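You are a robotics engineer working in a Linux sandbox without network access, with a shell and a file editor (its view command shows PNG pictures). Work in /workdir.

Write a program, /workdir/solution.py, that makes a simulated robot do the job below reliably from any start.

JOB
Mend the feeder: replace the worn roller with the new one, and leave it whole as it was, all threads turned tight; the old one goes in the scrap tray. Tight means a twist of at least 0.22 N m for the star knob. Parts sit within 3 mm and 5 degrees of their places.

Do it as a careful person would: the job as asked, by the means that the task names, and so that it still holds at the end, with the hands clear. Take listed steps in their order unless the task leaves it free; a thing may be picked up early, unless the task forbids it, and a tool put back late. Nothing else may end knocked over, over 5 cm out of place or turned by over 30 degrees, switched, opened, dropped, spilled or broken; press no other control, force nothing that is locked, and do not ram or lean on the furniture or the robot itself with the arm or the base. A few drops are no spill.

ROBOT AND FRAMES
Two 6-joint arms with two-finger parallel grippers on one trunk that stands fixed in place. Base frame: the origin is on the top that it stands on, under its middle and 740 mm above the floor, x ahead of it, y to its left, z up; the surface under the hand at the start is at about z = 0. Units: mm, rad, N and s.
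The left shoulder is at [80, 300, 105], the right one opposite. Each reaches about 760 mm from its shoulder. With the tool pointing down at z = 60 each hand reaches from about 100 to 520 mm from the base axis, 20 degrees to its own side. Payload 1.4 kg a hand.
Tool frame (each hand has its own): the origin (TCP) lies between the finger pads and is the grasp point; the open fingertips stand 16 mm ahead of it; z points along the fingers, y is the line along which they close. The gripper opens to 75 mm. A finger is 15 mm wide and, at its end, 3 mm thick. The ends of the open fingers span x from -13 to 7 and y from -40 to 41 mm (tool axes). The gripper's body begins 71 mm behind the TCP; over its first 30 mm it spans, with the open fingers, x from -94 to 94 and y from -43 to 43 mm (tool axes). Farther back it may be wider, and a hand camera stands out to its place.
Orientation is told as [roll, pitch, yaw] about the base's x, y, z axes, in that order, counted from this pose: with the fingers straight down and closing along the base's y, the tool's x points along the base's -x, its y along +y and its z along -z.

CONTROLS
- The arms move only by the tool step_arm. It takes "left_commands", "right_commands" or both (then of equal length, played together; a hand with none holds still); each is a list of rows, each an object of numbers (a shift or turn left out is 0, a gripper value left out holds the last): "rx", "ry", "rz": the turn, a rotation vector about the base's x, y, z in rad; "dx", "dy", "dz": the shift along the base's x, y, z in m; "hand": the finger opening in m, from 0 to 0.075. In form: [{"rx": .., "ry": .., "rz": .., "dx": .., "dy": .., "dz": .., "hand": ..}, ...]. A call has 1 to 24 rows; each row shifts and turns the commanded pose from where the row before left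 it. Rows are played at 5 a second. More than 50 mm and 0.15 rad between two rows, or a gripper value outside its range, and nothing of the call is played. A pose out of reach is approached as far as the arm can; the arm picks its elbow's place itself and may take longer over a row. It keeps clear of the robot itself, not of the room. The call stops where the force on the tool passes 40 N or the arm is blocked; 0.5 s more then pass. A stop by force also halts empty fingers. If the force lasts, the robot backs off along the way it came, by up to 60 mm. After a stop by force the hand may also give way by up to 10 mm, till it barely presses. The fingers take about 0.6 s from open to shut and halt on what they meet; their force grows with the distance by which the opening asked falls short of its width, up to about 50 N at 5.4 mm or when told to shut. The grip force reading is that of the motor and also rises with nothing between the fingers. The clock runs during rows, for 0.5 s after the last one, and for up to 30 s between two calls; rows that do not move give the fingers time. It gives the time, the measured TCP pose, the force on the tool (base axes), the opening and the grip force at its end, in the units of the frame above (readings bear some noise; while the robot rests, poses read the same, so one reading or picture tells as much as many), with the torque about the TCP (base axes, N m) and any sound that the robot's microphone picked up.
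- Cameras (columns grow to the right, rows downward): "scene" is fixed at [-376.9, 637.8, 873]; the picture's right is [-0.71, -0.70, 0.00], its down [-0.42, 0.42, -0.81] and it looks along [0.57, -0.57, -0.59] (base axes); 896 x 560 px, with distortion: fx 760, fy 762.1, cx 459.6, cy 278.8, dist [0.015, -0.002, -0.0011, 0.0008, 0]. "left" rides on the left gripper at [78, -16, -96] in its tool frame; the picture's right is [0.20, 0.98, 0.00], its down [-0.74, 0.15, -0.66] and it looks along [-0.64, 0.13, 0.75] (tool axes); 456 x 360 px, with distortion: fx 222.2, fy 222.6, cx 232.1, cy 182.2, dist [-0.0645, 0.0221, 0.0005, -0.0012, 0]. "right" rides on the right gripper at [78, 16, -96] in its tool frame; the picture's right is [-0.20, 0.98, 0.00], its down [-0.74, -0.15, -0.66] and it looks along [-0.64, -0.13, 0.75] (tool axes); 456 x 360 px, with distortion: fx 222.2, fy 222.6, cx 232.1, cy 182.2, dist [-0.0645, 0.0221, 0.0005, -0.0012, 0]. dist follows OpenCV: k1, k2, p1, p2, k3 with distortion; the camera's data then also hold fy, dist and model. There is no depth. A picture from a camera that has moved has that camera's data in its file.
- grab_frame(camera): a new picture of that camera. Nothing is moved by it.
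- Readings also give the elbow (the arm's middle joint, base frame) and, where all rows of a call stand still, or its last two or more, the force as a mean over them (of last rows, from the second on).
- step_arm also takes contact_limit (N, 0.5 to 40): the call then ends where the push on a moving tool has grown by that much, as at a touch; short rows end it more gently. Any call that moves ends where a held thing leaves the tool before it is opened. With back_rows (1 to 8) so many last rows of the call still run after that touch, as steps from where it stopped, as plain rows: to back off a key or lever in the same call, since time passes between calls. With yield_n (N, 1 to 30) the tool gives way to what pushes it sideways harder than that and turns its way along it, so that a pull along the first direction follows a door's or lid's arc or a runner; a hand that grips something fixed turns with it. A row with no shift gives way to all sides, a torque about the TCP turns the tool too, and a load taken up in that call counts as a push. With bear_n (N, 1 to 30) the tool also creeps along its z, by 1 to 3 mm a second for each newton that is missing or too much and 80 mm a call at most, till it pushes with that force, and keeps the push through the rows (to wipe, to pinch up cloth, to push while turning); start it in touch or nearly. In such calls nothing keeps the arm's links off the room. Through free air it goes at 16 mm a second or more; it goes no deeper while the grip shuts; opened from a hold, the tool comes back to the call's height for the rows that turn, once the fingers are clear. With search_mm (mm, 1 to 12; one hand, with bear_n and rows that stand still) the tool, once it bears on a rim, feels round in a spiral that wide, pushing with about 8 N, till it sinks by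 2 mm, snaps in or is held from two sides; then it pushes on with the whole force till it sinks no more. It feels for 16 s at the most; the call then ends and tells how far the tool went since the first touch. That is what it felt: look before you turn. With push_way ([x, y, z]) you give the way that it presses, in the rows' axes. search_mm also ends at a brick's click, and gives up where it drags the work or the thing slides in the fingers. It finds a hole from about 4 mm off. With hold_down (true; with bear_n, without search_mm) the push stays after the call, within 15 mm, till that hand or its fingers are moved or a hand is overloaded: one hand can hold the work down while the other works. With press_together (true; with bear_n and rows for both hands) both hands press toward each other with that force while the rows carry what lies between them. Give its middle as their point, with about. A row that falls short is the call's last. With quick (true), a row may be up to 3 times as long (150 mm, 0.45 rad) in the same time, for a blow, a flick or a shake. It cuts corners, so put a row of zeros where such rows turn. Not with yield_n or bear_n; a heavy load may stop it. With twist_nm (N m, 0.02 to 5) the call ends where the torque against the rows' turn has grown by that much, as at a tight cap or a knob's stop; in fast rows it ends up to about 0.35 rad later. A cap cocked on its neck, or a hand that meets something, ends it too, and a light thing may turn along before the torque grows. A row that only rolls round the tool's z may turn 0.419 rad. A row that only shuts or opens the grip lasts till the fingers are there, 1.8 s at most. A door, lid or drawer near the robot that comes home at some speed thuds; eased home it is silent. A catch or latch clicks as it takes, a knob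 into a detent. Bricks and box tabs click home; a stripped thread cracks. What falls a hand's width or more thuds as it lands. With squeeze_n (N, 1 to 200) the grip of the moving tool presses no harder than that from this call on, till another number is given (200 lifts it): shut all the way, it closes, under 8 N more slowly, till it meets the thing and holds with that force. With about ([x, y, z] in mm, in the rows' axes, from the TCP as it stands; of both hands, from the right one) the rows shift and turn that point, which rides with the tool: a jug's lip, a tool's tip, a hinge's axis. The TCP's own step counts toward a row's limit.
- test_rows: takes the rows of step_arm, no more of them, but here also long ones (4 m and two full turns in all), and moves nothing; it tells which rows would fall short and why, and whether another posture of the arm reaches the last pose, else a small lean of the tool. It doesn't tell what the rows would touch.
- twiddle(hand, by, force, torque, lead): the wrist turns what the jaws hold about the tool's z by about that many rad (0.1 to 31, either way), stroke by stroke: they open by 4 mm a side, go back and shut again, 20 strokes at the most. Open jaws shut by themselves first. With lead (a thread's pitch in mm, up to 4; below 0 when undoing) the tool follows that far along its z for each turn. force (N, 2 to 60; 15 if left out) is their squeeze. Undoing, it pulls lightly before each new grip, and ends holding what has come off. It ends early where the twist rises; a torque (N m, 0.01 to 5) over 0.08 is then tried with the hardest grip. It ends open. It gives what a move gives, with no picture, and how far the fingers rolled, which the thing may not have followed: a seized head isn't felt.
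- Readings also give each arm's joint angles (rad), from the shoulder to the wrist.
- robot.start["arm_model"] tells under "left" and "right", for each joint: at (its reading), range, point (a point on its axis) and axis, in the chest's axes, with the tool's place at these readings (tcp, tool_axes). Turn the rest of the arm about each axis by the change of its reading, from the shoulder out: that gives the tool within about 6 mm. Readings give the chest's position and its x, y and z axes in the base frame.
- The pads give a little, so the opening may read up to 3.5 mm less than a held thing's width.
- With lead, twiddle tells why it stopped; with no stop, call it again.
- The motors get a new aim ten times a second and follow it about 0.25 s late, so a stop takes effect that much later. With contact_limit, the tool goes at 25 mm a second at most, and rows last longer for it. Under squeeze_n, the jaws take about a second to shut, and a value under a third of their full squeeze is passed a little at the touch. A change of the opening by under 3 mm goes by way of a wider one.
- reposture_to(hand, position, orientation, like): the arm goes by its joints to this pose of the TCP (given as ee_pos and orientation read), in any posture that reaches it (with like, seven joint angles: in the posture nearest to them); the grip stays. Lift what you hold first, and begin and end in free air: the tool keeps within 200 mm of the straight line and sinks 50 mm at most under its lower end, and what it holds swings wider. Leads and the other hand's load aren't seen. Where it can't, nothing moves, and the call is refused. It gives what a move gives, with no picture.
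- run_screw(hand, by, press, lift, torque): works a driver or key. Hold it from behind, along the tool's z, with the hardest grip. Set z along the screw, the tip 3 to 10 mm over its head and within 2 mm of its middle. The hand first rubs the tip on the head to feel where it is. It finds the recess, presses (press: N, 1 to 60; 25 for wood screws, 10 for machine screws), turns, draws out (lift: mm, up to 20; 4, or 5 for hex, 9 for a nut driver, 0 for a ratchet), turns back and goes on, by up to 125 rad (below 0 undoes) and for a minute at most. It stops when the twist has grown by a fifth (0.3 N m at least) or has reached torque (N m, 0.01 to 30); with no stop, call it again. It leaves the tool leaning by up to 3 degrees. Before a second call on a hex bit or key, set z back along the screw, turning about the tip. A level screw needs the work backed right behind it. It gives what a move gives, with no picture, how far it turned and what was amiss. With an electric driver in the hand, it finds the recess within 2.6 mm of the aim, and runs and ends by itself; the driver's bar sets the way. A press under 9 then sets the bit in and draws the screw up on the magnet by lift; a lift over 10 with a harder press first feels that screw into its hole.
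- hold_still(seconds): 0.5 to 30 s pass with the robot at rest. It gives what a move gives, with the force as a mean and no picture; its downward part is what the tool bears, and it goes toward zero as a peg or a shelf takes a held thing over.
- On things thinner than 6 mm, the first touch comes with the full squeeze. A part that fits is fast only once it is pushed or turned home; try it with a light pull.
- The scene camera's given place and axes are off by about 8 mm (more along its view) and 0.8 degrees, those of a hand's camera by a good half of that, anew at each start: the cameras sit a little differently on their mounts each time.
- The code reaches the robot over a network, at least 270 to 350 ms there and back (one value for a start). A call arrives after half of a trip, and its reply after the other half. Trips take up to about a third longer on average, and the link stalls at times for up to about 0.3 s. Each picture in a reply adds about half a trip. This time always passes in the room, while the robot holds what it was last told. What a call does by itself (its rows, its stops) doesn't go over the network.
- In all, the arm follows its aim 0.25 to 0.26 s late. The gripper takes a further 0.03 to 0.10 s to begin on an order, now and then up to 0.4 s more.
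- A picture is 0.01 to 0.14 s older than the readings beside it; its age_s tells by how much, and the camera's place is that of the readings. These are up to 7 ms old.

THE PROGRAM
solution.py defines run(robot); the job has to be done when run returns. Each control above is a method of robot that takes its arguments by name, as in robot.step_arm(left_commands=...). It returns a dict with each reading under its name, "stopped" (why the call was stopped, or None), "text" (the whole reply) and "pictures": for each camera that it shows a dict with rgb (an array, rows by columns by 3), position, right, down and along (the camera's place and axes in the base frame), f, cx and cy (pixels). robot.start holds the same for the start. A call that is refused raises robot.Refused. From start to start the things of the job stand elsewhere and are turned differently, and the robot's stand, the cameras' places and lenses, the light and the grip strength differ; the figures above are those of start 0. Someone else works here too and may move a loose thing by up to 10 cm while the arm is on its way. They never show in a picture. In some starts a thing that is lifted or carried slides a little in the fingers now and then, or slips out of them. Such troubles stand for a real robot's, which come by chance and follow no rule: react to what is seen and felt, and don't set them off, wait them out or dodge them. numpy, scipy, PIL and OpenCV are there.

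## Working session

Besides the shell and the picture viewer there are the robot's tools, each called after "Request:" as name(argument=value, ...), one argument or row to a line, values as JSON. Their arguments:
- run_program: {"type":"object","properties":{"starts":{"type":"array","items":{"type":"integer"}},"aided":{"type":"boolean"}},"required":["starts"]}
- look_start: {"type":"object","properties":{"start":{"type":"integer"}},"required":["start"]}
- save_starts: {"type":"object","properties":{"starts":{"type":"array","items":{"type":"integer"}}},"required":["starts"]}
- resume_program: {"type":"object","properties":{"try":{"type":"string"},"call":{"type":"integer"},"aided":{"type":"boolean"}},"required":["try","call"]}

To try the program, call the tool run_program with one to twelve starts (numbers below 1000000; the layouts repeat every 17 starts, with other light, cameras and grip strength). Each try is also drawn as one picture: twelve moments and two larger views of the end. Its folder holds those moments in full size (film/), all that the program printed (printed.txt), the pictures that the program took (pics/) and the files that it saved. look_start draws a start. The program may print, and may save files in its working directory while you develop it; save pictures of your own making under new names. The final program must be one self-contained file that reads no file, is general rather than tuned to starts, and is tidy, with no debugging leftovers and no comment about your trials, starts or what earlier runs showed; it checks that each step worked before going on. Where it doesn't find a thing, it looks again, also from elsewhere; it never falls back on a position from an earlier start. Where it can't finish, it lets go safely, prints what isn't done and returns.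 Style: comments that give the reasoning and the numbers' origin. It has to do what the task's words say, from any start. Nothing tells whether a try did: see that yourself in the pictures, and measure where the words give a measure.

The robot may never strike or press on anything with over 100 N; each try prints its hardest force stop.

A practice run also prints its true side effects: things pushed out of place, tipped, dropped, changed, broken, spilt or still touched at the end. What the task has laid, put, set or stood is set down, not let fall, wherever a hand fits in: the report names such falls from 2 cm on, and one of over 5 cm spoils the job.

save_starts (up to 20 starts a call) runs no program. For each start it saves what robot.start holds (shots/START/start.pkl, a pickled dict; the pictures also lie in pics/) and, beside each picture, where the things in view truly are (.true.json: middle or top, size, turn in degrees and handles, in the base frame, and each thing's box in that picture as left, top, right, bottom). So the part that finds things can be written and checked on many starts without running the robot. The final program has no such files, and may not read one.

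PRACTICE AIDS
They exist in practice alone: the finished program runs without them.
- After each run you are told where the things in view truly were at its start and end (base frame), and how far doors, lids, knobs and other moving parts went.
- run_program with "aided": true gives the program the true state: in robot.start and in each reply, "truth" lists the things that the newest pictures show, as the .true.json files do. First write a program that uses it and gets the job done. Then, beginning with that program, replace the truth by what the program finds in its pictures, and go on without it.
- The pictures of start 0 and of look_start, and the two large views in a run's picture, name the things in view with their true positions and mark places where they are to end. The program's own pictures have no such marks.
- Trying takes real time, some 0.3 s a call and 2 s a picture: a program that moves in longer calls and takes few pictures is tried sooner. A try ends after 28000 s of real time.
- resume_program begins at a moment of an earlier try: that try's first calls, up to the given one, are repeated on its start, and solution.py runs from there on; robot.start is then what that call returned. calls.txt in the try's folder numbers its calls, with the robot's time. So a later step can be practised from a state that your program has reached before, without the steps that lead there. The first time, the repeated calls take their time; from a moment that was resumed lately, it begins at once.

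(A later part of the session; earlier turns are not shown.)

```bash
cd /workdir; grep RESULT /tmp/mk/e_*.txt; wc -l dev/parts/*; cat runs/032_start111/printed.txt | tail -40; tail -30 runs/032_start107/printed.txt
```

```text
/tmp/mk/e_0.txt:RESULT ['0', '11', 'msd'] ('OK', [0.43, 0.43]) tests 2 sim 675 calls 291 pics 77 cpu 40 (mock 19)
/tmp/mk/e_1.txt:RESULT ['1', '11', 'msd'] (('FAIL', ['new', 'bar', 'knob0', 'knob1', 'worn']), [0.0, 0.0]) tests 0 sim 2484 calls 994 pics 415 cpu 438 (mock 65)
/tmp/mk/e_10.txt:RESULT ['10', '11', 'msd'] ('OK', [0.43, 0.43]) tests 2 sim 639 calls 268 pics 67 cpu 30 (mock 14)
/tmp/mk/e_11.txt:RESULT ['11', '11', 'msd'] ('OK', [0.32, 0.43]) tests 7 sim 635 calls 280 pics 71 cpu 31 (mock 18)
/tmp/mk/e_12.txt:RESULT ['12', '11', 'msd'] ('OK', [0.32, 0.43]) tests 4 sim 683 calls 304 pics 80 cpu 34 (mock 15)
/tmp/mk/e_13.txt:RESULT ['13', '11', 'msd'] ('OK', [0.32, 0.43]) tests 1 sim 757 calls 333 pics 90 cpu 46 (mock 19)
/tmp/mk/e_14.txt:RESULT ['14', '11', 'msd'] ('OK', [0.43, 0.32]) tests 7 sim 781 calls 346 pics 91 cpu 45 (mock 18)
/tmp/mk/e_15.txt:RESULT ['15', '11', 'msd'] ('OK', [0.32, 0.43]) tests 2 sim 712 calls 317 pics 85 cpu 47 (mock 20)
/tmp/mk/e_16.txt:RESULT ['16', '11', 'msd'] ('OK', [0.43, 0.43]) tests 4 sim 719 calls 317 pics 85 cpu 50 (mock 20)
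/tmp/mk/e_2.txt:RESULT ['2', '11', 'msd'] ('OK', [0.32, 0.43]) tests 0 sim 675 calls 291 pics 78 cpu 29 (mock 15)
/tmp/mk/e_3.txt:RESULT ['3', '11', 'msd'] (('FAIL', ['new', 'knob1', 'worn']), [0.32, 0.0]) tests 0 sim 131 calls 49 pics 16 cpu 9 (mock 3)
/tmp/mk/e_4.txt:RESULT ['4', '11', 'msd'] ('OK', [0.43, 0.43]) tests 6 sim 728 calls 319 pics 84 cpu 48 (mock 17)
/tmp/mk/e_5.txt:RESULT ['5', '11', 'msd'] ('OK', [0.43, 0.43]) tests 3 sim 785 calls 342 pics 90 cpu 45 (mock 20)
/tmp/mk/e_6.txt:RESULT ['6', '11', 'msd'] ('OK', [0.43, 0.43]) tests 5 sim 632 calls 276 pics 71 cpu 37 (mock 17)
/tmp/mk/e_7.txt:RESULT ['7', '11', 'msd'] (('FAIL', ['knob1']), [0.32, 0.0]) tests 9 sim 615 calls 282 pics 78 cpu 41 (mock 15)
/tmp/mk/e_8.txt:RESULT ['8', '11', 'msd'] (('FAIL', ['knob1']), [0.32, 0.0]) tests 3 sim 548 calls 243 pics 69 cpu 35 (mock 14)
/tmp/mk/e_9.txt:RESULT ['9', '11', 'msd'] ('OK', [0.43, 0.43]) tests 10 sim 696 calls 310 pics 81 cpu 39 (mock 18)
   132 dev/parts/10_geom.py
   101 dev/parts/20_cam.py
   172 dev/parts/30_model.py
   231 dev/parts/40_fit.py
   138 dev/parts/45_find.py
   298 dev/parts/50_arm.py
   210 dev/parts/60_bench.py
   295 dev/parts/70_scout.py
   347 dev/parts/80_handle.py
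   191 dev/parts/85_knob.py
   151 dev/parts/90_job.py
  2266 total
125 #39 INJECTED drop of left knob at [311.8, 456.8, 130.5]
128 #41 the left knob slipped out of the fingers
160 #55 the left knob was not where it had been
183 #62 the left knob was not where it had been
205 #69 the left knob was not where it had been
229 #76 the left knob was not where it had been
251 #83 the left knob was not where it had been
251 #83 giving up, as the left knob was not where it had been; not done: take off the left knob, take off the right knob, take off the bar, take off the collar, put the worn roller in the scrap tray, put on the new roller, put on the collar, put on the bar, put on the right knob, put on the left knob
259 #84 END real 403 cpu 45
132 #43 INJECTED drop of left knob at [332.9, 162.0, 128.5]
134 #45 the left knob slipped out of the fingers
178 #62 the left knob was not where it had been
207 #71 the left knob was not where it had been
237 #80 the left knob was not where it had been
266 #89 the left knob was not where it had been
293 #98 the left knob was not where it had been
293 #98 giving up, as the left knob was not where it had been; not done: take off the left knob, take off the right knob, take off the bar, take off the collar, put the worn roller in the scrap tray, put on the new roller, put on the collar, put on the bar, put on the right knob, put on the left knob
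303 #99 END real 485 cpu 74
```

```bash
cd /workdir; cat dev/parts/70_scout.py
```

```text
# ---------------------------------------------------------------- moving about and looking

# Scores of a guess at a part's pose: right ones reach 0.4 to 0.9 in close pictures, wrong ones stay under 0.2.
SURE, LIKELY = 0.28, 0.1


class Scout:
    """Both arms and all cameras. Places count from the feeder: each camera is fitted to its outline."""

    def __init__(self, robot):
        self.link = Link(robot)
        self.arms = [Arm(self.link, side) for side in ("left", "right")]
        self.bench = Bench([arm.foot for arm in self.arms])
        self.first_views = {name: self.link.view(name, picture) for name, picture in robot.start["pictures"].items()}
        self.first_views["scene"].robot = self.own_parts()
        self.feeder_in_scene = None      # its place as the scene camera has it
        self.working = None

    # -- moving

    def travel(self, arm, goal, width=None):
        """Goes to a place above the goal. One arm works at a time; the other waits off to its side."""
        if self.working not in (None, arm):
            self.rest(self.working)
        self.working = arm
        for _ in range(3):
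            steps = self.bench.route(arm, goal, width)
            if steps is None:
                raise Trouble(f"the {arm.side} hand has no clear way to {np.round(goal[:3, 3])}")
            arm.anchor()
            if arm.drive(steps):
                return
            self.check_grip(arm)
            if not arm.fell_short:
                break
            if arm.too_near:
                away = (apply(arm.true(), arm.skin(arm.width()))[:, None] - self.bench.pillars).reshape(-1, 3) * [1, 1, 0]
                arm.move(shifted(arm.true(), 9 * unit(min(away, key=np.linalg.norm))))
        raise Trouble(f"the {arm.side} hand was stopped on its way")

    def rest(self, arm):
        heading = np.sign(arm.foot[1])
        self.travel(arm, tool_pose(arm.around(heading, 220, 175), heading))
        self.working = None

    def gaze(self, arm, place, swing=0.0, height=175):
        """Puts the hand's camera where it sees a place in the part of its picture that the fingers leave free."""
        side, distance = np.sign(arm.foot[1]), arm.distance(place)
        heading = side * np.clip(side * arm.heading(place), -1.4, 2.4)      # the hand cannot pass between foot and post
        swing = np.copysign(max(abs(swing), min((200 - distance) / 70, 1.4)), swing)      # near the foot: from the side
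        radius = np.clip(distance - 30 * np.cos(swing), 170, 350 + max(175 - height, 0))
        lean = np.clip(np.arctan2(distance - radius - 30, height + 65), 0, 0.6)
        self.travel(arm, arm.leaned(tool_pose(arm.around(heading, radius, height), heading + swing), lean),
                    None if arm.held else 75)

    # -- pictures

    def own_parts(self):
        return [item for arm in self.arms for item in arm.items() + arm.links()] + [POST]

    def scene(self):
        view = self.link.view("scene")
        view.robot = self.own_parts()
        return self.trued(view)

    def trued(self, view):
        """Shifts the scene camera by the error with which it sees the feeder."""
        if self.feeder_in_scene is not None:
            view.T = shifted(view.given, self.bench.frame.T[:3, 3] - self.feeder_in_scene)
        return view

    def look(self, arm, rough=False):
        """A picture from the hand, which also corrects what is known of the hand and of its load.
        view.fixed tells whether the feeder was made out in it."""
        view = self.link.view(arm.side)
        self.check_grip(arm)
        view.fixed = self.bench.frame is not None and self.take_bearings(arm, view, rough)
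        view.T = arm.true() @ arm.mount
        if arm.held:
            self.fit_held(arm, view)
        view.robot = self.own_parts()
        if arm.calibrated:
            self.bench.note(view, close=True)
        return view

    def take_bearings(self, arm, view, rough):
        rates = arm.settle_doubt()
        tool, spread, landmarks = arm.true(), rates @ arm.doubt @ rates.T, self.bench.landmarks()
        pivot, start = tool[:3, 3], np.zeros(6)

        def place_camera(twist):
            view.T = twist_pose(twist, pivot) @ tool @ arm.mount
            return self.bench.things() + arm.items(view.T @ inv(arm.mount))

        for _ in range(2 if rough else 0):
            # The apparent turn is shared out between a shift and a turn by how doubtful each of them is.
            turn = rough_turn(view, landmarks, place_camera(start), 80)
            sight = self.bench.frame.T[:3, 3] + 50 * UP - view.T[:3, 3]
            across = np.cross(sight, np.eye(3)).T / (sight @ sight)
            effect = np.hstack([across, np.eye(3) + across @ np.cross(np.eye(3), view.T[:3, 3] - pivot).T])
            start = start + spread @ effect.T @ np.linalg.solve(effect @ spread @ effect.T, turn)
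        for reaches in [(10, 8, 6, 4, 3, 2, 2)] if rough else [(5, 3, 2, 2), (10, 7, 5, 3, 2, 2)]:
            fit = align(view, landmarks, place_camera(start), pivot, spread, reaches, start, camera=True)
            fixed = fit.share > 0.55 and fit.count > 30
            if fixed:
                arm.learn(rates, twist_of(view.T @ inv(tool @ arm.mount), pivot), fit.info)
            if fixed or fit.count < 10:
                break
        return fixed

    def check_grip(self, arm):
        """The jaws are told to shut, so they close on whatever leaves them."""
        part = arm.held
        if part is None:
            return
        part.T = arm.true() @ arm.in_hand
        if arm.width() < arm.closed_to - 6:
            arm.held, part.state, part.fallen = None, "lost", True
            raise Trouble(f"the {part.name} slipped out of the fingers")

    def fit_held(self, arm, view):
        """Finds how the part lies in the fingers. It can slide in the pads' plane and turn in it."""
        tool, part = arm.true(), arm.held
        others = self.bench.things() + gripper_items(tool, arm.width())
        axes = np.kron(np.eye(2), tool[:3, :3])

        def fitted(start, spread, reaches):
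            item = Item("held", part.solids, tool @ twist_pose(start, GRIP_POINT) @ arm.settled_as)
            spread = axes @ np.diag(np.square(spread)) @ axes.T
            fit = align(view, [item], others + [item], apply(tool, GRIP_POINT), spread, reaches, step=1.5)
            return fit, inv(tool) @ item.T

        # The distance from the camera shows only in the outline's size, which glints falsify by 1 %. So
        # the part is kept near where it was, unless the picture plainly says that it has slid.
        fit, in_hand = fitted(np.zeros(6), [0.8, 0.4, 0.45, 0.002, 0.008, 0.01], (6, 4, 3, 2, 2))
        moved = np.linalg.norm(apply(in_hand, part.kind.middle) - apply(arm.settled_as, part.kind.middle))
        if fit.share < 0.6 or moved > 2.2:
            tries = [(fitted(np.array([x, 0, z, 0, turn, 0]), [3, 0.4, 3, 0.002, 0.03, 0.01], (8, 6, 4, 3, 2, 2)), turn)
                     for x, z in ((0, 0), (-6, 0), (6, 0), (0, 6), (-6, 6), (6, 6), (0, 12)) for turn in (-0.2, 0, 0.2)]
            (slid_fit, slid), _ = max(tries, key=lambda found: found[0][0].count * (1 - abs(found[1])))
            if slid_fit.count >= (fit.count if moved > 2.2 else 1.3 * fit.count + 6) and slid_fit.share > 0.55:
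                fit, in_hand, arm.settled_as = slid_fit, slid, slid
        arm.in_hand, part.T = in_hand, tool @ in_hand

    # -- getting to know the place

    def spot_feeder(self, view, levels=(0.0,)):
        T = feeder_in(view, levels)
        if T is not None:
            self.bench.set_feeder(upright(T[:3, 3] * [1, 1, 0], yaw_of(T)))
        return T

    def find_feeder(self):
        """Sends the arms to their sides and looks for the feeder: with the scene camera, else with the hands."""
        for arm in self.arms:
            arm.move(shifted(arm.true(), max(175 - arm.true()[2, 3], 0) * UP))      # the hands start lower than the knobs
            self.rest(arm)
        for view in (self.scene(), self.first_views["scene"]):
            T = self.spot_feeder(view, (0, -30, 30))
            if T is not None:
                self.feeder_in_scene = T[:3, 3]
                return
        for arm in self.arms:
            for heading in np.radians([0, -35, -70]) * np.sign(arm.foot[1]):
                self.gaze(arm, arm.around(heading, 320, 0))
                if self.spot_feeder(self.look(arm)) is not None:
                    return
        raise Trouble("the feeder was not found")

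    def calibrate(self, arm):
        """Fits the hand's camera to its fingers, then the arm's errors to the feeder, seen from three sides."""
        shots = [(self.first_views[arm.side], 75.0)]
        for swing in (0.0, 0.8, -0.8):
            for width in (30, 75):
                arm.grip(width)
                shots.append((self.link.view(arm.side), arm.width()))
            mount, share = fit_mount(shots, arm.mount, arm.side == "right")
            if share > 0.5:
                break
            self.gaze(arm, self.bench.frame.T[:3, 3], swing)      # another background for the black fingers
        arm.mount, views = mount, []
        for y, swing in ((0, 0.0), (70, 0.8), (-70, -0.8), (-70, 0.4), (70, -0.4), (0, 0.0), (0, 0.6), (0, -0.6)):
            self.gaze(arm, apply(self.bench.frame.T, [0, y, 0]), swing)
            view = self.look(arm, rough=len(views) < 1)
            if not view.fixed and not views and not any(other.calibrated for other in self.arms):
                self.spot_feeder(view)      # it is not where it seemed to be from afar
            views += [view] if view.fixed else []
            if len(views) == 3:
                break
        if not views:
            raise Trouble(f"the {arm.side} hand's camera does not make out the feeder")
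        arm.calibrated = True
        return views

    # -- the loose things

    def weigh(self, part, T, views, shift):
        """Fits a guess to the pictures. Gives how well their colours and edges bear it out, and the fitted
        pose. A wrong height shows in the second picture, since the guess may no longer shift there."""
        item, scores = Item(part.name, part.solids, T), []
        for view in views:
            others = self.bench.things(part) + view.robot
            fit = refine(view, item, others, (10, 7, 5, 3, 2, 2) if shift > 2 else (4, 3, 2), shift, 0.7)
            sight, match = judge(view, part.kind, item.T, others)
            scores.append(match * np.sqrt(fit.share * fit.least) if sight > 0.12 else 0.1)
            shift = min(shift, 1.5) if sight > 0.12 else shift
        return np.mean(scores), item.T

    def locate(self, part, views, least):
        """Whether the pictures show the part, wherever it has got to; if so, notes it there. One that has
        slipped may be back on its shaft, on the plate or the bar, or in the tray."""
        bench, kind, last = self.bench, part.kind, None if part.T is None else part.kind.footing(part.T) * [1, 1, 0]
        levels = [0.0] + [TRAY_FLOOR] * (part.fallen or kind is WORN) + [PLATE_TOP, KNOB_SEAT] * part.fallen
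        tops, found = bench.tops(part), [(*self.weigh(part, T, views, 0.7), T) for T in part.perches()] if part.fallen else []
        for view in views:
            others = bench.things(part) + view.robot
            for place in patches(view, kind, others, levels, last):
                if place[2] == 0 or abs(bench.at(tops, place) - place[2]) < 3.5:
                    found += [(*self.weigh(part, T, views, 5.0), None) for T in guesses(view, kind, others, place, 0.25)
                              if last is None or bench.bears(tops, kind, T)]

        def belief(guess):
            """The leaflet's drawings look like the parts, so it counts against a guess to be far from the last place."""
            far = 0 if last is None else min(max(np.linalg.norm(guess[1][:2, 3] - last[:2]) - 100, 0) / 1200, 0.25)
            return guess[0] - 0.03 * (tilt_of(guess[1]) > 0.3) - far

        if not found or belief(max(found, key=belief)) < least:
            return False
        _, T, perch = max(found, key=belief)
        if perch is not None and np.isclose(perch[2, 3], part.seat[2, 3]):
            T = perch
        if kind is BAR and T[:3, 0] @ part.T[:3, 0] < 0:
            T = T @ upright((0, 0, 0), np.pi)
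        part.T, part.state = T, "loose" if perch is None or kind is KNOB else "seated"
        return True

    def inspect(self, part):
        """Only close pictures from two sides tell for sure how a part lies, and on what."""
        arm = min(self.arms, key=lambda arm: abs(arm.distance(part.middle()) - 300) + 100 * (arm is not self.working))
        if not arm.calibrated:
            self.calibrate(arm)
        place, views = part.middle(), []
        for swing in (0.8, -0.8):
            self.gaze(arm, place, swing, min(place[2] + 75 + part.kind.size[0], 175))
            views.append(self.look(arm))
        return self.locate(part, views, SURE)

    def lookouts(self, last):
        """Pictures of ever more of the bench: around the last place first, and now and then the scene's."""
        if self.working and last is not None:
            self.gaze(self.working, last)
            yield self.look(self.working)
        last = self.bench.frame.T[:3, 3] if last is None else last
        stations = [(arm, arm.around(heading, distance, 0)) for arm in self.arms
                    for heading in np.radians([-75, -50, -25, 0, 25, 50, 75]) for distance in (150, 360)]
        stations.sort(key=lambda station: np.linalg.norm(station[1] - last) + 150 * (station[0] is not self.working))
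        for count, (arm, place) in enumerate(stations):
            if count % 4 == 0:
                yield self.scene()
            if not arm.calibrated:
                self.calibrate(arm)
            self.gaze(arm, place, 0.01 * (-1) ** (count // 2))
            yield self.look(arm)

    def search(self, part, views=()):
        """Finds a part that is lost or has not been seen yet, in the pictures at hand or in new ones. At the
        start a plain sighting will do: the hand looks again before it grips."""
        last = part.T
        if last is None and any(self.locate(part, [view], SURE) and part.standing() for view in views):
            return
        part.T, part.state = last, "lost"
        for view in chain(views, self.lookouts(None if last is None else part.middle())):
            if self.locate(part, [view], LIKELY) and self.inspect(part):
                return
            part.T, part.state = last, "lost"
        raise Trouble(f"the {part.name} was not found")

    def confirm(self, part, view):
        """Whether a close picture shows a loose part at its place; if so, corrects that."""
        score, T = self.weigh(part, part.T, [view], 5.0)
        # A bar that has moved along by one or two of its holes still suits most of its old outline.
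        rivals = [T @ pose(None, [x, 0, 0]) for x in (-117, -58, 58, 117) if part.kind is BAR]
        there = score > SURE and all(self.weigh(part, rival, [view], 5.0)[0] < score + 0.05 for rival in rivals)
        if there:
            part.T = T
        return there

    def track(self, part, view):
        """The same, but a part that is not there is searched for."""
        there = self.confirm(part, view)
        if not there:
            self.search(part, [view])
        return there
```

```bash
cd /workdir; cat dev/parts/80_handle.py
```

```text
# ---------------------------------------------------------------- picking and placing

ANY_YAW = np.radians(np.arange(0, 360, 15))
GENTLY = {"contact_limit": 20}      # N; the joints' friction alone reads as up to 15
SLACK_GRIP, FULL_GRIP = 6, 200      # N; the first still carries a roller, the second lifts the limit
SLANTS = (0.78, 0.68, 0.35, 0.0, -0.3, -0.48, -0.58)      # beyond these leans the gripper's body meets the bench


class Target:
    """Where a part is to rest: the place, the yaws allowed, and the height up to which a shaft guides it.
    With lean, it is let go at whatever tilt it has when the tool leans by that much."""

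    def __init__(self, place, yaws=ANY_YAW, guided=0.0, lean=None):
        self.place, self.yaws, self.guided, self.lean = place, yaws, guided, lean

    def poses(self, kind, hold):
        """The part's poses there, when the tool has this pose in the part's frame."""
        T = np.eye(4) if self.lean is None else kind.grounded(tool_pose((0, 0, 0), 0, self.lean) @ inv(hold))
        return [upright(self.place, yaw) @ T for yaw in self.yaws]


def seat_of(part):
    return Target(part.seat[:3, 3], [yaw_of(part.seat)] if part.kind is BAR else ANY_YAW, guided=part.entry + 4)


def hold_on(kind, turn, lean, back=0.0):
    """The tool's pose in a part's frame: turned about the part's axis, leaned, and drawn back."""
    return tool_pose([0, 0, kind.grip_height], turn, lean) @ pose(None, -GRIP_POINT - back * UP)


def opening_for(kind, hold):
    """The part's width between the fingers, and 9 mm on either side."""
    return min(np.ptp(kind.skin @ hold[:3, 1]) + 18, 75)


def outcome(kind, hold, lean):
    """The tilt that a part drops to when it is let go with the tool at a lean, plus the angle that it drops by."""
    tilt = tilt_of(tool_pose((0, 0, 0), 0, lean) @ inv(hold))
    tilt = tilt if kind is KNOB else min(tilt, np.pi - tilt)      # the other parts' ends are alike
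    rest = min(kind.tilts, key=lambda rest: abs(rest - tilt))
    return rest + abs(rest - tilt)


class Handler(Scout):
    """Plans grips that suit both ends of a move, and carries parts."""

    # -- planning

    def best_pair(self, arm, kind, pairs, heights, guided, ahead):
        """Of (part's pose, hold) pairs, the one within reach and clear of other things at which the
        wrist is rolled the least. The fingers must close on a level line and lean by 47 degrees at most.
        Planning ahead asks for more room, since the grip will not come out just as planned."""
        gap_left, room = (1.5, 0.06) if ahead else (-2.5, 0.025)

        def roll(tool):
            return abs(wrap(yaw_of(tool) - arm.heading(tool[:3, 3])))

        for T, hold in sorted(pairs, key=lambda pair: roll(pair[0] @ pair[1]) + np.pi * self.bench.mishaps(pair[0] @ pair[1])):
            tool = T @ hold
            if (tool[2, 2] < -0.68 and abs(tool[2, 1]) < 0.2 and roll(tool) < 2.0 and arm.distance(T[:3, 3]) < 640
                    and self.bench.clearance(heights, apply(tool, arm.skin(opening_for(kind, hold)))) > gap_left
                    and all(arm.reaches(shifted(tool, rise * UP), room) for rise in {0, max(guided - T[2, 3], 0)})
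                    and arm.let_near(tool)):
                return T, hold
        return None

    def resting_pose(self, arm, part, hold, target, heights, ahead=False):
        pairs = [(T, hold) for T in target.poses(part.kind, hold)]
        pair = self.best_pair(arm, part.kind, pairs, heights, target.guided, ahead)
        return pair and pair[0]

    def plan(self, part, targets_for, arms, leans=None):
        """An arm and a hold that serve both where a standing part is and at one of that arm's targets."""
        kind, leans = part.kind, leans or (0, 0.09, 0.17, 0.26, 0.35, 0.45)      # a lean gains height
        guided = part.entry + 4 if part.state == "seated" else 0.0
        arms = sorted(arms, key=lambda arm: arm.distance(part.middle()))
        targets = {arm: targets_for(arm) for arm in arms}
        # A change of hands is worth it where it saves two steps of lean.
        options = sorted([(k + 1.5 * (arm is not self.working), arm, lean, back) for arm in arms
                          for k, lean in enumerate(leans) for back in (0, 3)], key=lambda option: option[0])
        for heights in (self.bench.heights(part, 6), self.bench.heights(part, 3)):
            for _, arm, lean, back in options:
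                pairs = [(part.T, hold_on(kind, turn, lean, back)) for turn in np.arange(0, 6.28, max(kind.period, ANY_YAW[1]))]
                while pair := self.best_pair(arm, kind, pairs, heights, guided, True):
                    if any(self.resting_pose(arm, part, pair[1], target, heights, True) is not None for target in targets[arm]):
                        return arm, pair[1]
                    pairs = [other for other in pairs if kind is BAR and other[1] is not pair[1]]
        return None

    def plan_awkward(self, part):
        """Any grip that gets a part out of a tight corner to a free place: at a slant, or off the bar's middle.
        A toppled part is let go with the tool leaning the other way. That turns it by up to 78 degrees, and it
        drops onto its end; where there is no room for that, it is laid across the arm's heading for next time."""
        kind, axis, options = part.kind, part.T[:3, 2], []
        if abs(axis[2]) > 0.9:
            yaws = yaw_of(part.T) + np.arange(0, 6.28, max(kind.period, ANY_YAW[1]))
        else:
            yaws = np.arctan2(axis[1], axis[0]) + np.arange(0, 6.28, np.pi if kind is KNOB else np.pi / 2)
        middle = kind.grip_height * UP if part.standing() else kind.skin.mean(0)
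        slants, offsets = (SLANTS[1:6], range(-120, 121, 20)) if kind is BAR else (SLANTS, [0])
        for yaw, slant, offset, back in product(yaws, slants, offsets, (0, 3, 6)):
            tool = tool_pose(apply(part.T, middle + [offset, 0, 0]), yaw, slant) @ pose(None, -GRIP_POINT - back * UP)
            hold = inv(part.T) @ tool
            tilt, last = min((outcome(kind, hold, lean), lean) for lean in SLANTS)
            options.append((tilt + 0.02 * back + 0.05 * abs(slant) + abs(offset) / 200 + self.bench.mishaps(tool), hold, last))
        spots = {arm: self.bench.spots(part, [arm])[:4] for arm in self.arms}
        for heights in (self.bench.heights(part, 3), self.bench.heights(part, 0)):
            for _, hold, last in sorted(options, key=lambda option: option[0]):
                for arm in sorted(self.arms, key=lambda arm: arm is not self.working):
                    if self.best_pair(arm, kind, [(part.T, hold)], heights, 0.0, True):
                        targets = (self.sliding(part) if kind is BAR else self.parking(part, [arm]) if part.standing()
                                   else self.slanted(arm, spots[arm], [last]))
                        if any(self.resting_pose(arm, part, hold, target, heights, True) is not None for target in targets):
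                            return arm, hold
        return None

    @staticmethod
    def slanted(arm, spots, leans):
        """With the wrist rolled by 75 to 90 degrees, both leans are in reach all over the bench."""
        return [Target(place, arm.heading(place) + np.radians([75, -75, 90, -90]), lean=lean) for lean in leans for place, _ in spots]

    def sliding(self, part):
        return [Target(place, [yaw_of(part.T)]) for place in self.bench.ways_out(part)]

    def parking(self, part, arms):
        return [Target(place, [yaw, yaw + np.pi] if part.kind is BAR else ANY_YAW)
                for place, yaw in self.bench.spots(part, arms)]

    def fetch(self, part, targets_for, arms=None, leans=None):
        """Gets the part into a hand that can bring it to a target. Where no one grip does that, it is
        first stood up, or handed over on the bench."""
        for arm in self.arms:
            if arm.held:
                self.park(arm)
        for _ in range(8):
            if part.state == "lost":
                self.search(part)
            direct = part.standing() and self.plan(part, targets_for, arms or self.arms, leans)
            upright_plan = direct or part.standing() and self.plan(part, lambda arm: self.parking(part, self.arms), self.arms)
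            arm, hold = upright_plan or self.plan_awkward(part) or (None, None)
            if arm is None and self.working is None:
                raise Trouble(f"no hand can get hold of the {part.name}")
            if arm is None:
                self.rest(self.working)      # it may be in the other hand's way
            elif not arm.calibrated:
                self.calibrate(arm)      # its reach is known only then
            elif part.kind is BAR and not upright_plan:
                self.drag(arm, part, hold)
            else:
                self.take(arm, part, hold)
                if direct:
                    return arm
                self.park(arm, shared=True)
        raise Trouble(f"no grip on the {part.name} suits where it has to go")

    # -- doing

    def steer(self, arm, goal, within, lever=0.0):
        """Small moves till the tool is at the goal; a turn counts as the way it makes at the lever's end."""
        for _ in range(4):
            shift, turn = gap(arm.true(), goal)
            if np.linalg.norm(shift[:2]) + lever * abs(turn[2]) < within and abs(shift[2]) < 1.5:
                return True
            if not arm.move(goal):
                raise Trouble(f"the {arm.side} hand met something")
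        return False

    def lower(self, arm, goal):
        if not arm.move(goal, **GENTLY):
            self.check_grip(arm)
            self.bench.met.append(goal)
            raise Trouble(f"the {arm.side} hand met something on its way down")

    def close_on(self, arm, part, hold):
        """Shuts the fingers; the pads give, so they read up to 3.5 mm less than the part's width."""
        off = (inv(arm.true()) @ part.T - inv(hold))[:3, 3] * [1, 0, 1]      # the fingers centre it along y
        arm.grip(0)
        width = np.ptp(part.kind.skin @ hold[:3, 1])
        if not -6 < arm.width() - width < 5:
            part.state = "lost" if part.state == "loose" else part.state
            raise Trouble(f"the fingers closed to {arm.width():.0f} mm on the {part.name}")
        arm.hold(part, shifted(inv(hold), off), arm.width())

    def grasp(self, arm, part, hold):
        self.travel(arm, part.T @ hold, opening_for(part.kind, hold))
        view = self.look(arm)
        if part.state == "loose" and not self.track(part, view):
            raise Trouble(f"the {part.name} was not where it had been")
        self.lower(arm, shifted(part.T @ hold, 2 * UP))
        view = self.look(arm)
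        if part.state == "loose":
            self.confirm(part, view)      # the fingers may hide too much of it by now
        self.steer(arm, part.T @ hold, 1.2, part.kind.size[0] / 2)
        self.close_on(arm, part, hold)

    def drag(self, arm, part, hold):
        """Slides the bar along the bench: gripped near its end and lifted, it would tip in the fingers."""
        heights, targets = self.bench.heights(part, 0), self.sliding(part)
        self.grasp(arm, part, hold)
        poses = (self.resting_pose(arm, part, hold, target, heights) for target in targets)
        goal = next((T for T in poses if T is not None), part.T)
        arm.press(shifted(arm.true(), (goal - part.T)[:3, 3] * [1, 1, 0]), 10, **GENTLY)
        self.release(arm, "loose")
        self.travel(arm, arm.true())
        self.search(part)

    def ease(self, arm, z):
        """Moves a roller along its shaft to a height, in a slack grip. The wrist gives under a load, which
        can cock a roller till it locks; held so lightly, it rights itself."""
        try:
            arm.grip(0, squeeze_n=SLACK_GRIP)
            arm.press(shifted(arm.true(), (z - arm.held.T[2, 3]) * UP), **GENTLY)
        finally:
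            arm.grip(0, squeeze_n=FULL_GRIP)
        self.look(arm)

    def lift(self, arm, z):
        """Draws the held part straight up to a height; False if it holds on."""
        part = arm.held
        top = shifted(arm.true(), (z - part.T[2, 3]) * UP)
        lifted = arm.press(top, 15, contact_limit=30)
        self.check_grip(arm)
        if not lifted and part.deep_on_shaft():
            self.ease(arm, part.entry)
            lifted = arm.press(top, 15, contact_limit=30)
            self.check_grip(arm)
        return lifted

    def take(self, arm, part, hold):
        state = part.state
        self.grasp(arm, part, hold)
        was = part.T
        lifted = self.lift(arm, max(part.entry + 5 if state == "seated" else 0, was[2, 3] + 20))
        if not lifted or part.T[2, 3] < was[2, 3] + 5:
            arm.press(was @ inv(arm.in_hand), **GENTLY)
            self.release(arm, "seated" if part.kind is KNOB and was[2, 3] > KNOB_SEAT + 4 else state)      # on its thread still
            part.T = was
            raise Trouble(f"the {part.name} is stuck")
        self.look(arm)

    def release(self, arm, state):
        """Takes the push off first, or the open hand would spring down."""
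        part, hold = arm.held, inv(arm.in_hand)
        self.check_grip(arm)
        arm.press(arm.true())
        arm.grip(opening_for(part.kind, hold))
        arm.held, part.state = None, state

    def carry(self, arm, targets):
        """Goes above the first target that suits the grip; gives it, and the part's pose there."""
        part, hold = arm.held, inv(arm.in_hand)
        for heights in (self.bench.heights(part, margin) for margin in (12, 6, 3, 0)):
            for target in targets:
                T = self.resting_pose(arm, part, hold, target, heights)
                if T is not None and self.bench.route(arm, T @ hold, None):
                    self.travel(arm, T @ hold)
                    return target, T
        raise Trouble(f"the {part.name} cannot be brought to its place with this grip")

    def put(self, arm, T):
        """Lowers the part to rest at T. The last 5 mm lie beyond it: they allow for errors of height."""
        part = arm.held
        self.lower(arm, shifted(T, 8 * UP) @ inv(arm.in_hand))
        arm.press(shifted(T, -5 * UP) @ inv(arm.in_hand), **GENTLY)
        self.check_grip(arm)
        if part.T[2, 3] > T[2, 3] + 6:
            self.bench.met.append(T @ inv(arm.in_hand))
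            raise Trouble(f"the {part.name} does not come down to rest")
        self.release(arm, "loose")
        part.T, part.fallen = shifted(T, (part.T[:3, 3] - T[:3, 3]) * [1, 1, 0]), False
        self.travel(arm, arm.true())
        if tilt_of(T) > 0.01:
            self.search(part)      # it has dropped to some rest
        else:
            self.track(part, self.look(arm))

    def set_down(self, arm, targets):
        part = arm.held
        for _ in range(3):
            target, T = self.carry(arm, targets)
            self.look(arm)
            if self.bench.fits(self.bench.elbow_room(part), part.kind, target.place, yaw_of(T), gap=18):
                return self.put(arm, T)
            targets = [other for other in targets if np.linalg.norm(other.place - target.place) > 60]
        raise Trouble(f"there is no free place for the {part.name}")

    def park(self, arm, shared=False):
        """Sets the held part down at a free place; shared prefers one that both arms reach."""
        part, hold = arm.held, inv(arm.in_hand)
        targets = (self.parking(part, self.arms) if shared else []) + self.parking(part, [arm])
        if part.kind is not BAR:
            leans = sorted(SLANTS, key=lambda lean: outcome(part.kind, hold, lean))
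            targets += self.slanted(arm, self.bench.spots(part, [arm])[:5], leans)
        self.set_down(arm, targets)

    def line_up(self, arm, T):
        """Holds the part 3 mm over its shaft or stud, till a picture shows it on the axis."""
        part = arm.held
        over = shifted(T, (part.entry + 3 - T[2, 3]) * UP)
        for _ in range(5):
            view = self.look(arm)
            if np.linalg.norm(rotvec(arm.in_hand[:3, :3].T @ arm.taken_as[:3, :3])) > 0.07:
                raise Trouble(f"the {part.name} has turned in the fingers")
            shift, turn = gap(part.T, over)
            miss = np.linalg.norm(shift[:2]) + part.kind.size[0] / 2 * abs(turn[2])
            if view.fixed and miss < 1.2 and abs(shift[2]) < 2:
                break
            self.steer(arm, over @ inv(arm.in_hand), 0.9, part.kind.size[0] / 2)
        arm.anchor()

    def feel_around(self, arm, T):
        """Pushes toward T along a spiral 3 mm wide, twisting a little for the bar's two ends. Friction holds
        the part off its command, so the spiral is shifted by as much as it stands off the axis."""
        centre = shifted(T, np.clip((T - arm.true() @ arm.in_hand)[:3, 3], -3, 3) * [1, 1, 0])
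        twists = [np.r_[3 * np.sqrt(k / 23) * rot(0.9 * k * UP)[:, 0], 0.012 * np.sin(0.55 * k) * UP] for k in range(1, 24)]
        poses = [twist_pose(twist, T[:3, 3]) @ centre for twist in twists] + [T]
        arm.drive([(arm.as_read(part_at @ inv(arm.in_hand)), None) for part_at in poses])

    def push_to(self, arm, T, z, beyond):
        """Pushes the part down its axis to a height, feeling around if it stops short. The arm is a
        spring of 0.8 N/mm, so the way beyond sets the force."""
        part, goal = arm.held, shifted(T, (z - beyond - T[2, 3]) * UP)
        arm.press(goal @ inv(arm.in_hand), **GENTLY)
        self.check_grip(arm)
        if part.T[2, 3] > z + 2.5 and not part.deep_on_shaft():
            self.feel_around(arm, shifted(T, (max(z - beyond, part.T[2, 3] - 10) - T[2, 3]) * UP))
            arm.press(goal @ inv(arm.in_hand), **GENTLY)
            self.check_grip(arm)
        for _ in range(2):
            if part.T[2, 3] > z + 2.5 and part.deep_on_shaft():
                self.ease(arm, z - beyond)
        return part.T[2, 3] <= z + 2.5

    def insert(self, arm):
        """Slides the held part down its shaft or studs onto its seat, and lets go of it there."""
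        part = arm.held
        _, T = self.carry(arm, [seat_of(part)])
        for _ in range(3):
            self.line_up(arm, T)
            if self.push_to(arm, T, part.entry - 6, 2) and self.push_to(arm, T, T[2, 3], 6):
                self.release(arm, "seated")
                part.T, part.fallen = T, False
                return
            self.lift(arm, part.entry + 8)
        raise Trouble(f"the {part.name} does not go onto its seat")
```

```bash
cd /workdir; cat dev/parts/85_knob.py dev/parts/90_job.py
```

```text
# ---------------------------------------------------------------- the star knobs

LOBE = np.pi / 3
# Openings (mm): clear of the lobes (38 across); 20 N on the flats between them (32.5 across); full force.
CLEAR, LIGHT, FIRM = 48, 30, 0
FAST, SLOW = np.radians(18), np.radians(7.5)      # a row's turn
TIGHT = 0.36      # N m over the wrist's own friction: the 0.22 that is asked for, and room for the reading's errors


class Winder:
    """Turns a knob on its stud with one hand, stroke by stroke. Yaws count from the arm's heading and
    stay within +-half; over 0 undoes. The hand follows the thread's pitch."""

    def __init__(self, arm, knob, lean, half):
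        self.arm, self.knob, self.lean, self.half = arm, knob, lean, half
        self.heading, self.hold = arm.heading(knob.seat[:3, 3]), hold_on(KNOB, 0, lean)

    def knob_at(self, yaw, z):
        return upright(np.r_[self.knob.seat[:2, 3], z], self.heading + yaw)

    def height(self):
        return self.knob.T[2, 3]

    def yaw(self):
        return wrap(yaw_of(self.arm.true()) - self.heading)

    def feasible(self):
        """The pads put up with 2 degrees of lean in a stroke; a knob that is put on does not."""
        return (self.arm.reaches(self.knob_at(0.45, STUD_TOP + 4) @ self.hold, 0.07) and
                all(self.arm.reaches(self.knob_at(yaw, THREAD_TOP) @ self.hold, spare=0.035)
                    for yaw in np.linspace(-self.half, self.half, 5)))

    def sweep(self, start, end, pace, width, pitch=0.0):
        count = int(np.ceil(abs(end - start) / pace - 0.05))
        return [(self.arm.as_read(self.knob_at(yaw, self.height() + pitch * (yaw - start) / (2 * np.pi)) @ self.hold), width)
                for yaw in np.linspace(start, end, max(count, 1) + 1)[1:]]

    def turned(self, start):
        """Books the turn that the knob has made with the fingers."""
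        end = self.yaw()
        self.knob.T = self.knob_at(end, self.height() + PITCH * (end - start) / (2 * np.pi))

    def stroke(self, way, width, pace, **stop):
        """Opens, swings back to the farthest pair of flats, shuts and turns. False if it was stopped."""
        now, flats = self.yaw(), wrap(yaw_of(self.knob.T) - self.heading)
        start = flats - way * LOBE * np.floor((way * flats + self.half) / LOBE + 0.15)
        back = self.sweep(now, start, np.radians(22.5), CLEAR)
        # The arm trails its rows by 0.25 s: two rows at rest let it arrive, two more let the fingers shut.
        regrip = self.sweep(now, now, pace, CLEAR) + back + back[-1:] * 2 + [(back[-1][0], width)] * 2
        turn = self.sweep(start, way * self.half, pace, width, PITCH)
        if len(regrip + turn) > 24:
            self.arm.drive(regrip, quick=True)
            regrip = []
        done = self.arm.drive(regrip + turn, quick=True, **stop)
        if self.arm.width() < 26:
            raise Trouble(f"the fingers missed the {self.knob.name}")
        self.turned(start)
        return done

    def pulls_off(self):
        """A pull of 16 mm, about 13 N: on the thread the hand rises by 1 or 2 mm, else nearly all the way."""
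        before = self.arm.true()
        self.arm.press(shifted(before, 16 * UP), 8)
        if self.arm.true()[2, 3] - before[2, 3] > 5:
            return True
        self.arm.press(before, 16)
        return False

    def twist(self):
        return self.arm.get("ft_torque")[2]

    def wring(self, goal):
        """Goes on in steps of 5 degrees (about 0.1 N m each) till the twist reads the goal."""
        start = yaw = self.yaw()
        while self.twist() < goal and yaw > max(-self.half - 0.3, start - 0.9):
            yaw -= np.radians(5)
            self.arm.drive(self.sweep(yaw, yaw, SLOW, FIRM) * 3)
        self.turned(start)
        return self.twist() >= goal


class Fitter(Handler):
    """Takes the knobs off and puts them on."""

    def winder(self, knob):
        """The nearest arm that can turn the knob, with the longest stroke and the least lean."""
        for arm in sorted(self.arms, key=lambda arm: arm.distance(knob.seat[:3, 3])):
            for half, lean in [(half, lean) for half in np.radians([90, 60, 30]) for lean in (0, 0.09, 0.17, 0.26, 0.35)]:
                winder = Winder(arm, knob, lean, half)
                if winder.feasible():
                    if arm.calibrated:
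                        return winder
                    self.calibrate(arm)      # its reach is known only then
                    return self.winder(knob)
        raise Trouble(f"no hand can turn the {knob.name}")

    def sight_knob(self, winder):
        """Finds how the lobes stand, and how high the knob is on its stud."""
        arm, knob = winder.arm, winder.knob
        view, others, best = self.look(arm), self.bench.things(knob) + arm.items(), (0.3, knob.T)
        for turn in (0, LOBE / 3, -LOBE / 3):
            trial = Item(knob.name, knob.solids, knob.T @ upright((0, 0, 0), turn))
            fit = refine(view, trial, others, (5, 4, 3, 2), shift=0.5, rise=1.0, turn=0.3)
            best = max(best, (fit.share, trial.T), key=lambda found: found[0])
        knob.T = winder.knob_at(yaw_of(best[1]) - winder.heading, knob.T[2, 3])
        return best[1][2, 3]

    def straddle(self, winder, way):
        """Brings the open fingers down beside the knob, at the start of a stroke."""
        goal = winder.knob_at(-way * (winder.half - 0.3), winder.height()) @ winder.hold
        self.travel(winder.arm, goal, CLEAR + 6)
        self.look(winder.arm)
        self.lower(winder.arm, goal)
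        self.sight_knob(winder)
        self.steer(winder.arm, goal, 1.2)

    def wind(self, winder, way, width, pace, **stop):
        done = winder.stroke(way, width, pace, **stop)
        if winder.arm.width() > 33.8:      # the pads lie on the lobes, so the knob's turn is not the hand's
            self.sight_knob(winder)
        return done

    def unscrew(self, knob):
        """Ends with the knob in the hand. From 0.6 turns before the thread's end each stroke ends in a pull."""
        winder = self.winder(knob)
        arm, per_stroke = winder.arm, PITCH * winder.half / np.pi
        self.straddle(winder, 1)
        self.wind(winder, 1, FIRM, 1.6 * SLOW)
        while winder.height() < THREAD_TOP + 4 * PITCH:
            near_end = winder.height() + per_stroke > THREAD_TOP - 1.0 * PITCH
            self.wind(winder, 1, FIRM if near_end else LIGHT, FAST)
            in_hand, width = inv(arm.true()) @ knob.T, arm.width()
            if near_end and winder.pulls_off():
                arm.hold(knob, pose(in_hand[:3, :3], inv(winder.hold)[:3, 3]), width)
                self.look(arm)
                return
        raise Trouble(f"the {knob.name} does not come off")

    def start_thread(self, winder):
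        """Sets the held knob on the stud and turns it in under a light push, till a pull cannot lift it."""
        arm, knob = winder.arm, winder.knob
        _, T = self.carry(arm, [self.stud(winder)])
        for attempt in range(3):
            self.line_up(arm, T)
            pushed = shifted(T, (THREAD_TOP - 5 - T[2, 3]) * UP)
            arm.press(pushed @ inv(arm.in_hand), 3)
            if attempt:
                self.feel_around(arm, pushed)
            start = winder.yaw()
            arm.drive([(arm.as_read(pushed @ upright((0, 0, 0), -turn) @ inv(arm.in_hand)), None)
                       for turn in np.arange(SLOW, start + winder.half + 0.01, SLOW)], twist_nm=0.25)
            self.check_grip(arm)
            if not winder.pulls_off():
                arm.held, knob.state = None, "seated"
                knob.T = winder.knob_at(yaw_of(knob.T) - winder.heading,
                                        THREAD_TOP - 0.4 + PITCH * (winder.yaw() - start) / (2 * np.pi))
                return
            self.travel(arm, T @ inv(arm.in_hand))
        raise Trouble(f"the {knob.name} does not take the thread")

    @staticmethod
    def stud(winder):
        return Target(winder.knob.seat[:3, 3], winder.heading + 0.45 + LOBE * np.arange(6), guided=STUD_TOP + 4)

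    def screw_on(self, knob):
        winder = self.winder(knob)
        arm, per_stroke, friction = winder.arm, PITCH * winder.half / np.pi, [0.07]
        if knob.state == "seated":
            self.straddle(winder, -1)
        else:
            self.fetch(knob, lambda arm: [self.stud(winder)], [arm], [winder.lean])
            self.start_thread(winder)
        while winder.height() > KNOB_SEAT - 3 * PITCH:
            # A fast stroke would overrun the stop on torque, so the last 0.3 turns and more are slow.
            if winder.height() - per_stroke > KNOB_SEAT + 0.3 * PITCH:
                free = self.wind(winder, -1, LIGHT, FAST, twist_nm=0.3)
            else:
                free = self.wind(winder, -1, FIRM, SLOW, twist_nm=0.2)
            if free and winder.twist() < np.median(friction) + 0.2:
                friction.append(winder.twist())
            elif winder.wring(np.median(friction) + TIGHT):
                arm.press(arm.true())
                arm.grip(CLEAR + 6)
                knob.T = shifted(knob.T, max(KNOB_SEAT - winder.height(), 0) * UP)
                if max(winder.height(), self.sight_knob(winder)) < KNOB_SEAT + 2:
                    return
                self.unscrew(knob)
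                raise Trouble(f"the {knob.name} jammed before it met the bar")
        raise Trouble(f"the {knob.name} does not get tight")


# ---------------------------------------------------------------- the job

class Job(Fitter):

    def __init__(self, robot):
        super().__init__(robot)
        self.new, self.tray = Part("new roller", ROLLER, stops=ROLLER_STOPS), Part("scrap tray", TRAY)
        self.worn = self.collar = None

    def survey(self):
        """Finds the feeder, its worn roller, the new one, the tray, and the bare bench between them."""
        bench = self.bench
        if bench.frame is None:
            self.find_feeder()
        arm = min(self.arms, key=lambda arm: arm.distance(bench.frame.T[:3, 3]))
        arm.doubt_feeder(bench.frame.T, 0.06)
        views = self.calibrate(arm)
        shaft = self.worn_shaft(views)
        # The scene camera put the feeder up to 40 mm off. The arm has measured by how much.
        motion = arm.shed_error()
        bench.set_feeder(motion @ bench.frame.T)
        self.collar, self.new.seat = bench.collars[shaft], bench.rollers[shaft].seat
        self.worn = bench.parts[shaft] = Part("worn roller", WORN, self.new.seat, ROLLER_STOPS)
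        bench.parts += [self.new, self.tray]
        for view in views:
            view.T = motion @ view.T
            for item in view.robot:
                item.T = motion @ item.T
        views += [self.scene(), self.trued(self.first_views["scene"])]
        for view in views:
            bench.note(view, close=False)
        for part in (self.new, self.tray):
            if part.state == "lost":
                self.search(part, views)

    def worn_shaft(self, views):
        """The sound rollers are blue; the worn one is not."""
        blue = [[] for _ in SHAFTS]
        for view in views:
            pixels, _ = cells(view, 2)
            _, seen, pairs = cast(view, self.bench.things() + view.robot, pixels)
            for values, roller in zip(blue, self.bench.rollers):
                values += list(suits(sample(view.colour, pixels[seen == pairs.index((roller, roller.solids[0]))]), "blue"))
        shares = np.array([np.mean(values) if len(values) > 20 else np.nan for values in blue])
        if (shares < 0.3).sum() != 1:
            raise Trouble("the worn roller cannot be told from the others")
        return int(np.nanargmin(shares))

    def holder(self):
        return next((arm for arm in self.arms if arm.held), None)

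    def take_off(self, part):
        """Off the feeder and onto a free place of the bench. What falls on the way is picked up again."""
        for _ in range(8):
            if part.state == "lost":
                self.search(part)
            elif part.state == "held":
                self.park(self.holder())
            elif part.state == "seated" and part.kind is KNOB:
                self.unscrew(part)
            elif part.state == "seated" or part.fallen:
                self.fetch(part, lambda arm: self.parking(part, [arm]))
            else:
                return
        raise Trouble(f"the {part.name} does not stay where it is put")

    def in_tray(self, _arm=None):
        """Places on the tray's floor that leave room for the fingers, the middle first."""
        return [Target(apply(self.tray.T, [x, y, TRAY_FLOOR])) for x, y in ((0, 0), (18, 18), (18, -18), (-18, 18), (-18, -18))]

    def scrapped(self):
        return (self.worn.state == self.tray.state == "loose"
                and np.abs(apply(inv(self.tray.T), self.worn.middle())[:2]).max() < 50)

    def scrap(self, part):
        for thing in (self.tray, part):
            if thing.state == "lost":
                self.search(thing)
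        if self.scrapped():
            return
        arm = self.fetch(part, self.in_tray)
        for _ in range(4):
            _, T = self.carry(arm, self.in_tray())
            was = self.tray.T
            if self.track(self.tray, self.look(arm)):
                self.put(arm, shifted(T, (self.tray.T - was)[:3, 3] * [1, 1, 0]))
                break
        if not self.scrapped():
            raise Trouble("the worn roller is not seen in the tray")

    def put_on(self, part):
        if part.state == "lost":
            self.search(part)
        if part.kind is KNOB:
            self.screw_on(part)
        elif not part.home():
            self.insert(self.fetch(part, lambda arm: [seat_of(part)]))

    def let_loose(self):
        """After a trouble: notes what has left the fingers, and opens those that are shut on something fixed."""
        for arm in self.arms:
            try:
                if arm.held:
                    self.check_grip(arm)
            except Trouble as trouble:
                print(trouble)
            if not arm.held and arm.width() < 70 and (arm.width() < 5 or arm.get("finger_force") > 5):
                arm.press(arm.true())
                arm.grip(max(arm.width() + 18, CLEAR))

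    def see_through(self, step, *parts):
        """Each step goes on from whatever state it finds, so after a trouble it is simply begun again."""
        for tries_left in range(5, -1, -1):
            try:
                return step(*parts)
            except (Trouble, ArithmeticError, ValueError, cv2.error) as trouble:      # the last three: a fit without data
                print(trouble)
                self.let_loose()
                if not tries_left:
                    raise Trouble(trouble) from None

    def withdraw(self):
        """Sets down what is still held and takes the hands away."""
        if self.holder():
            self.see_through(lambda: self.holder() and self.park(self.holder()))
        if self.working:
            self.see_through(self.rest, self.working)

    def steps(self):
        knobs, bar = self.bench.knobs[::-1], self.bench.bar
        steps = [(f"take off the {part.name}", self.take_off, part) for part in knobs + [bar, self.collar]]
        steps.append(("put the worn roller in the scrap tray", self.scrap, self.worn))
        return steps + [(f"put on the {part.name}", self.put_on, part) for part in [self.new, self.collar, bar] + knobs[::-1]]


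def run(robot):
    job, left = Job(robot), [("mend the feeder", None, None)]
    try:
        job.see_through(job.survey)
        left = job.steps()
        while left:
            job.see_through(*left[0][1:])
            print("done:", left.pop(0)[0])
    except Trouble as trouble:
        print(f"giving up, as {trouble}; not done:", ", ".join(text for text, _, _ in left))
    try:
        job.withdraw()
    except Trouble as trouble:
        print("the hands are not clear:", trouble)
```

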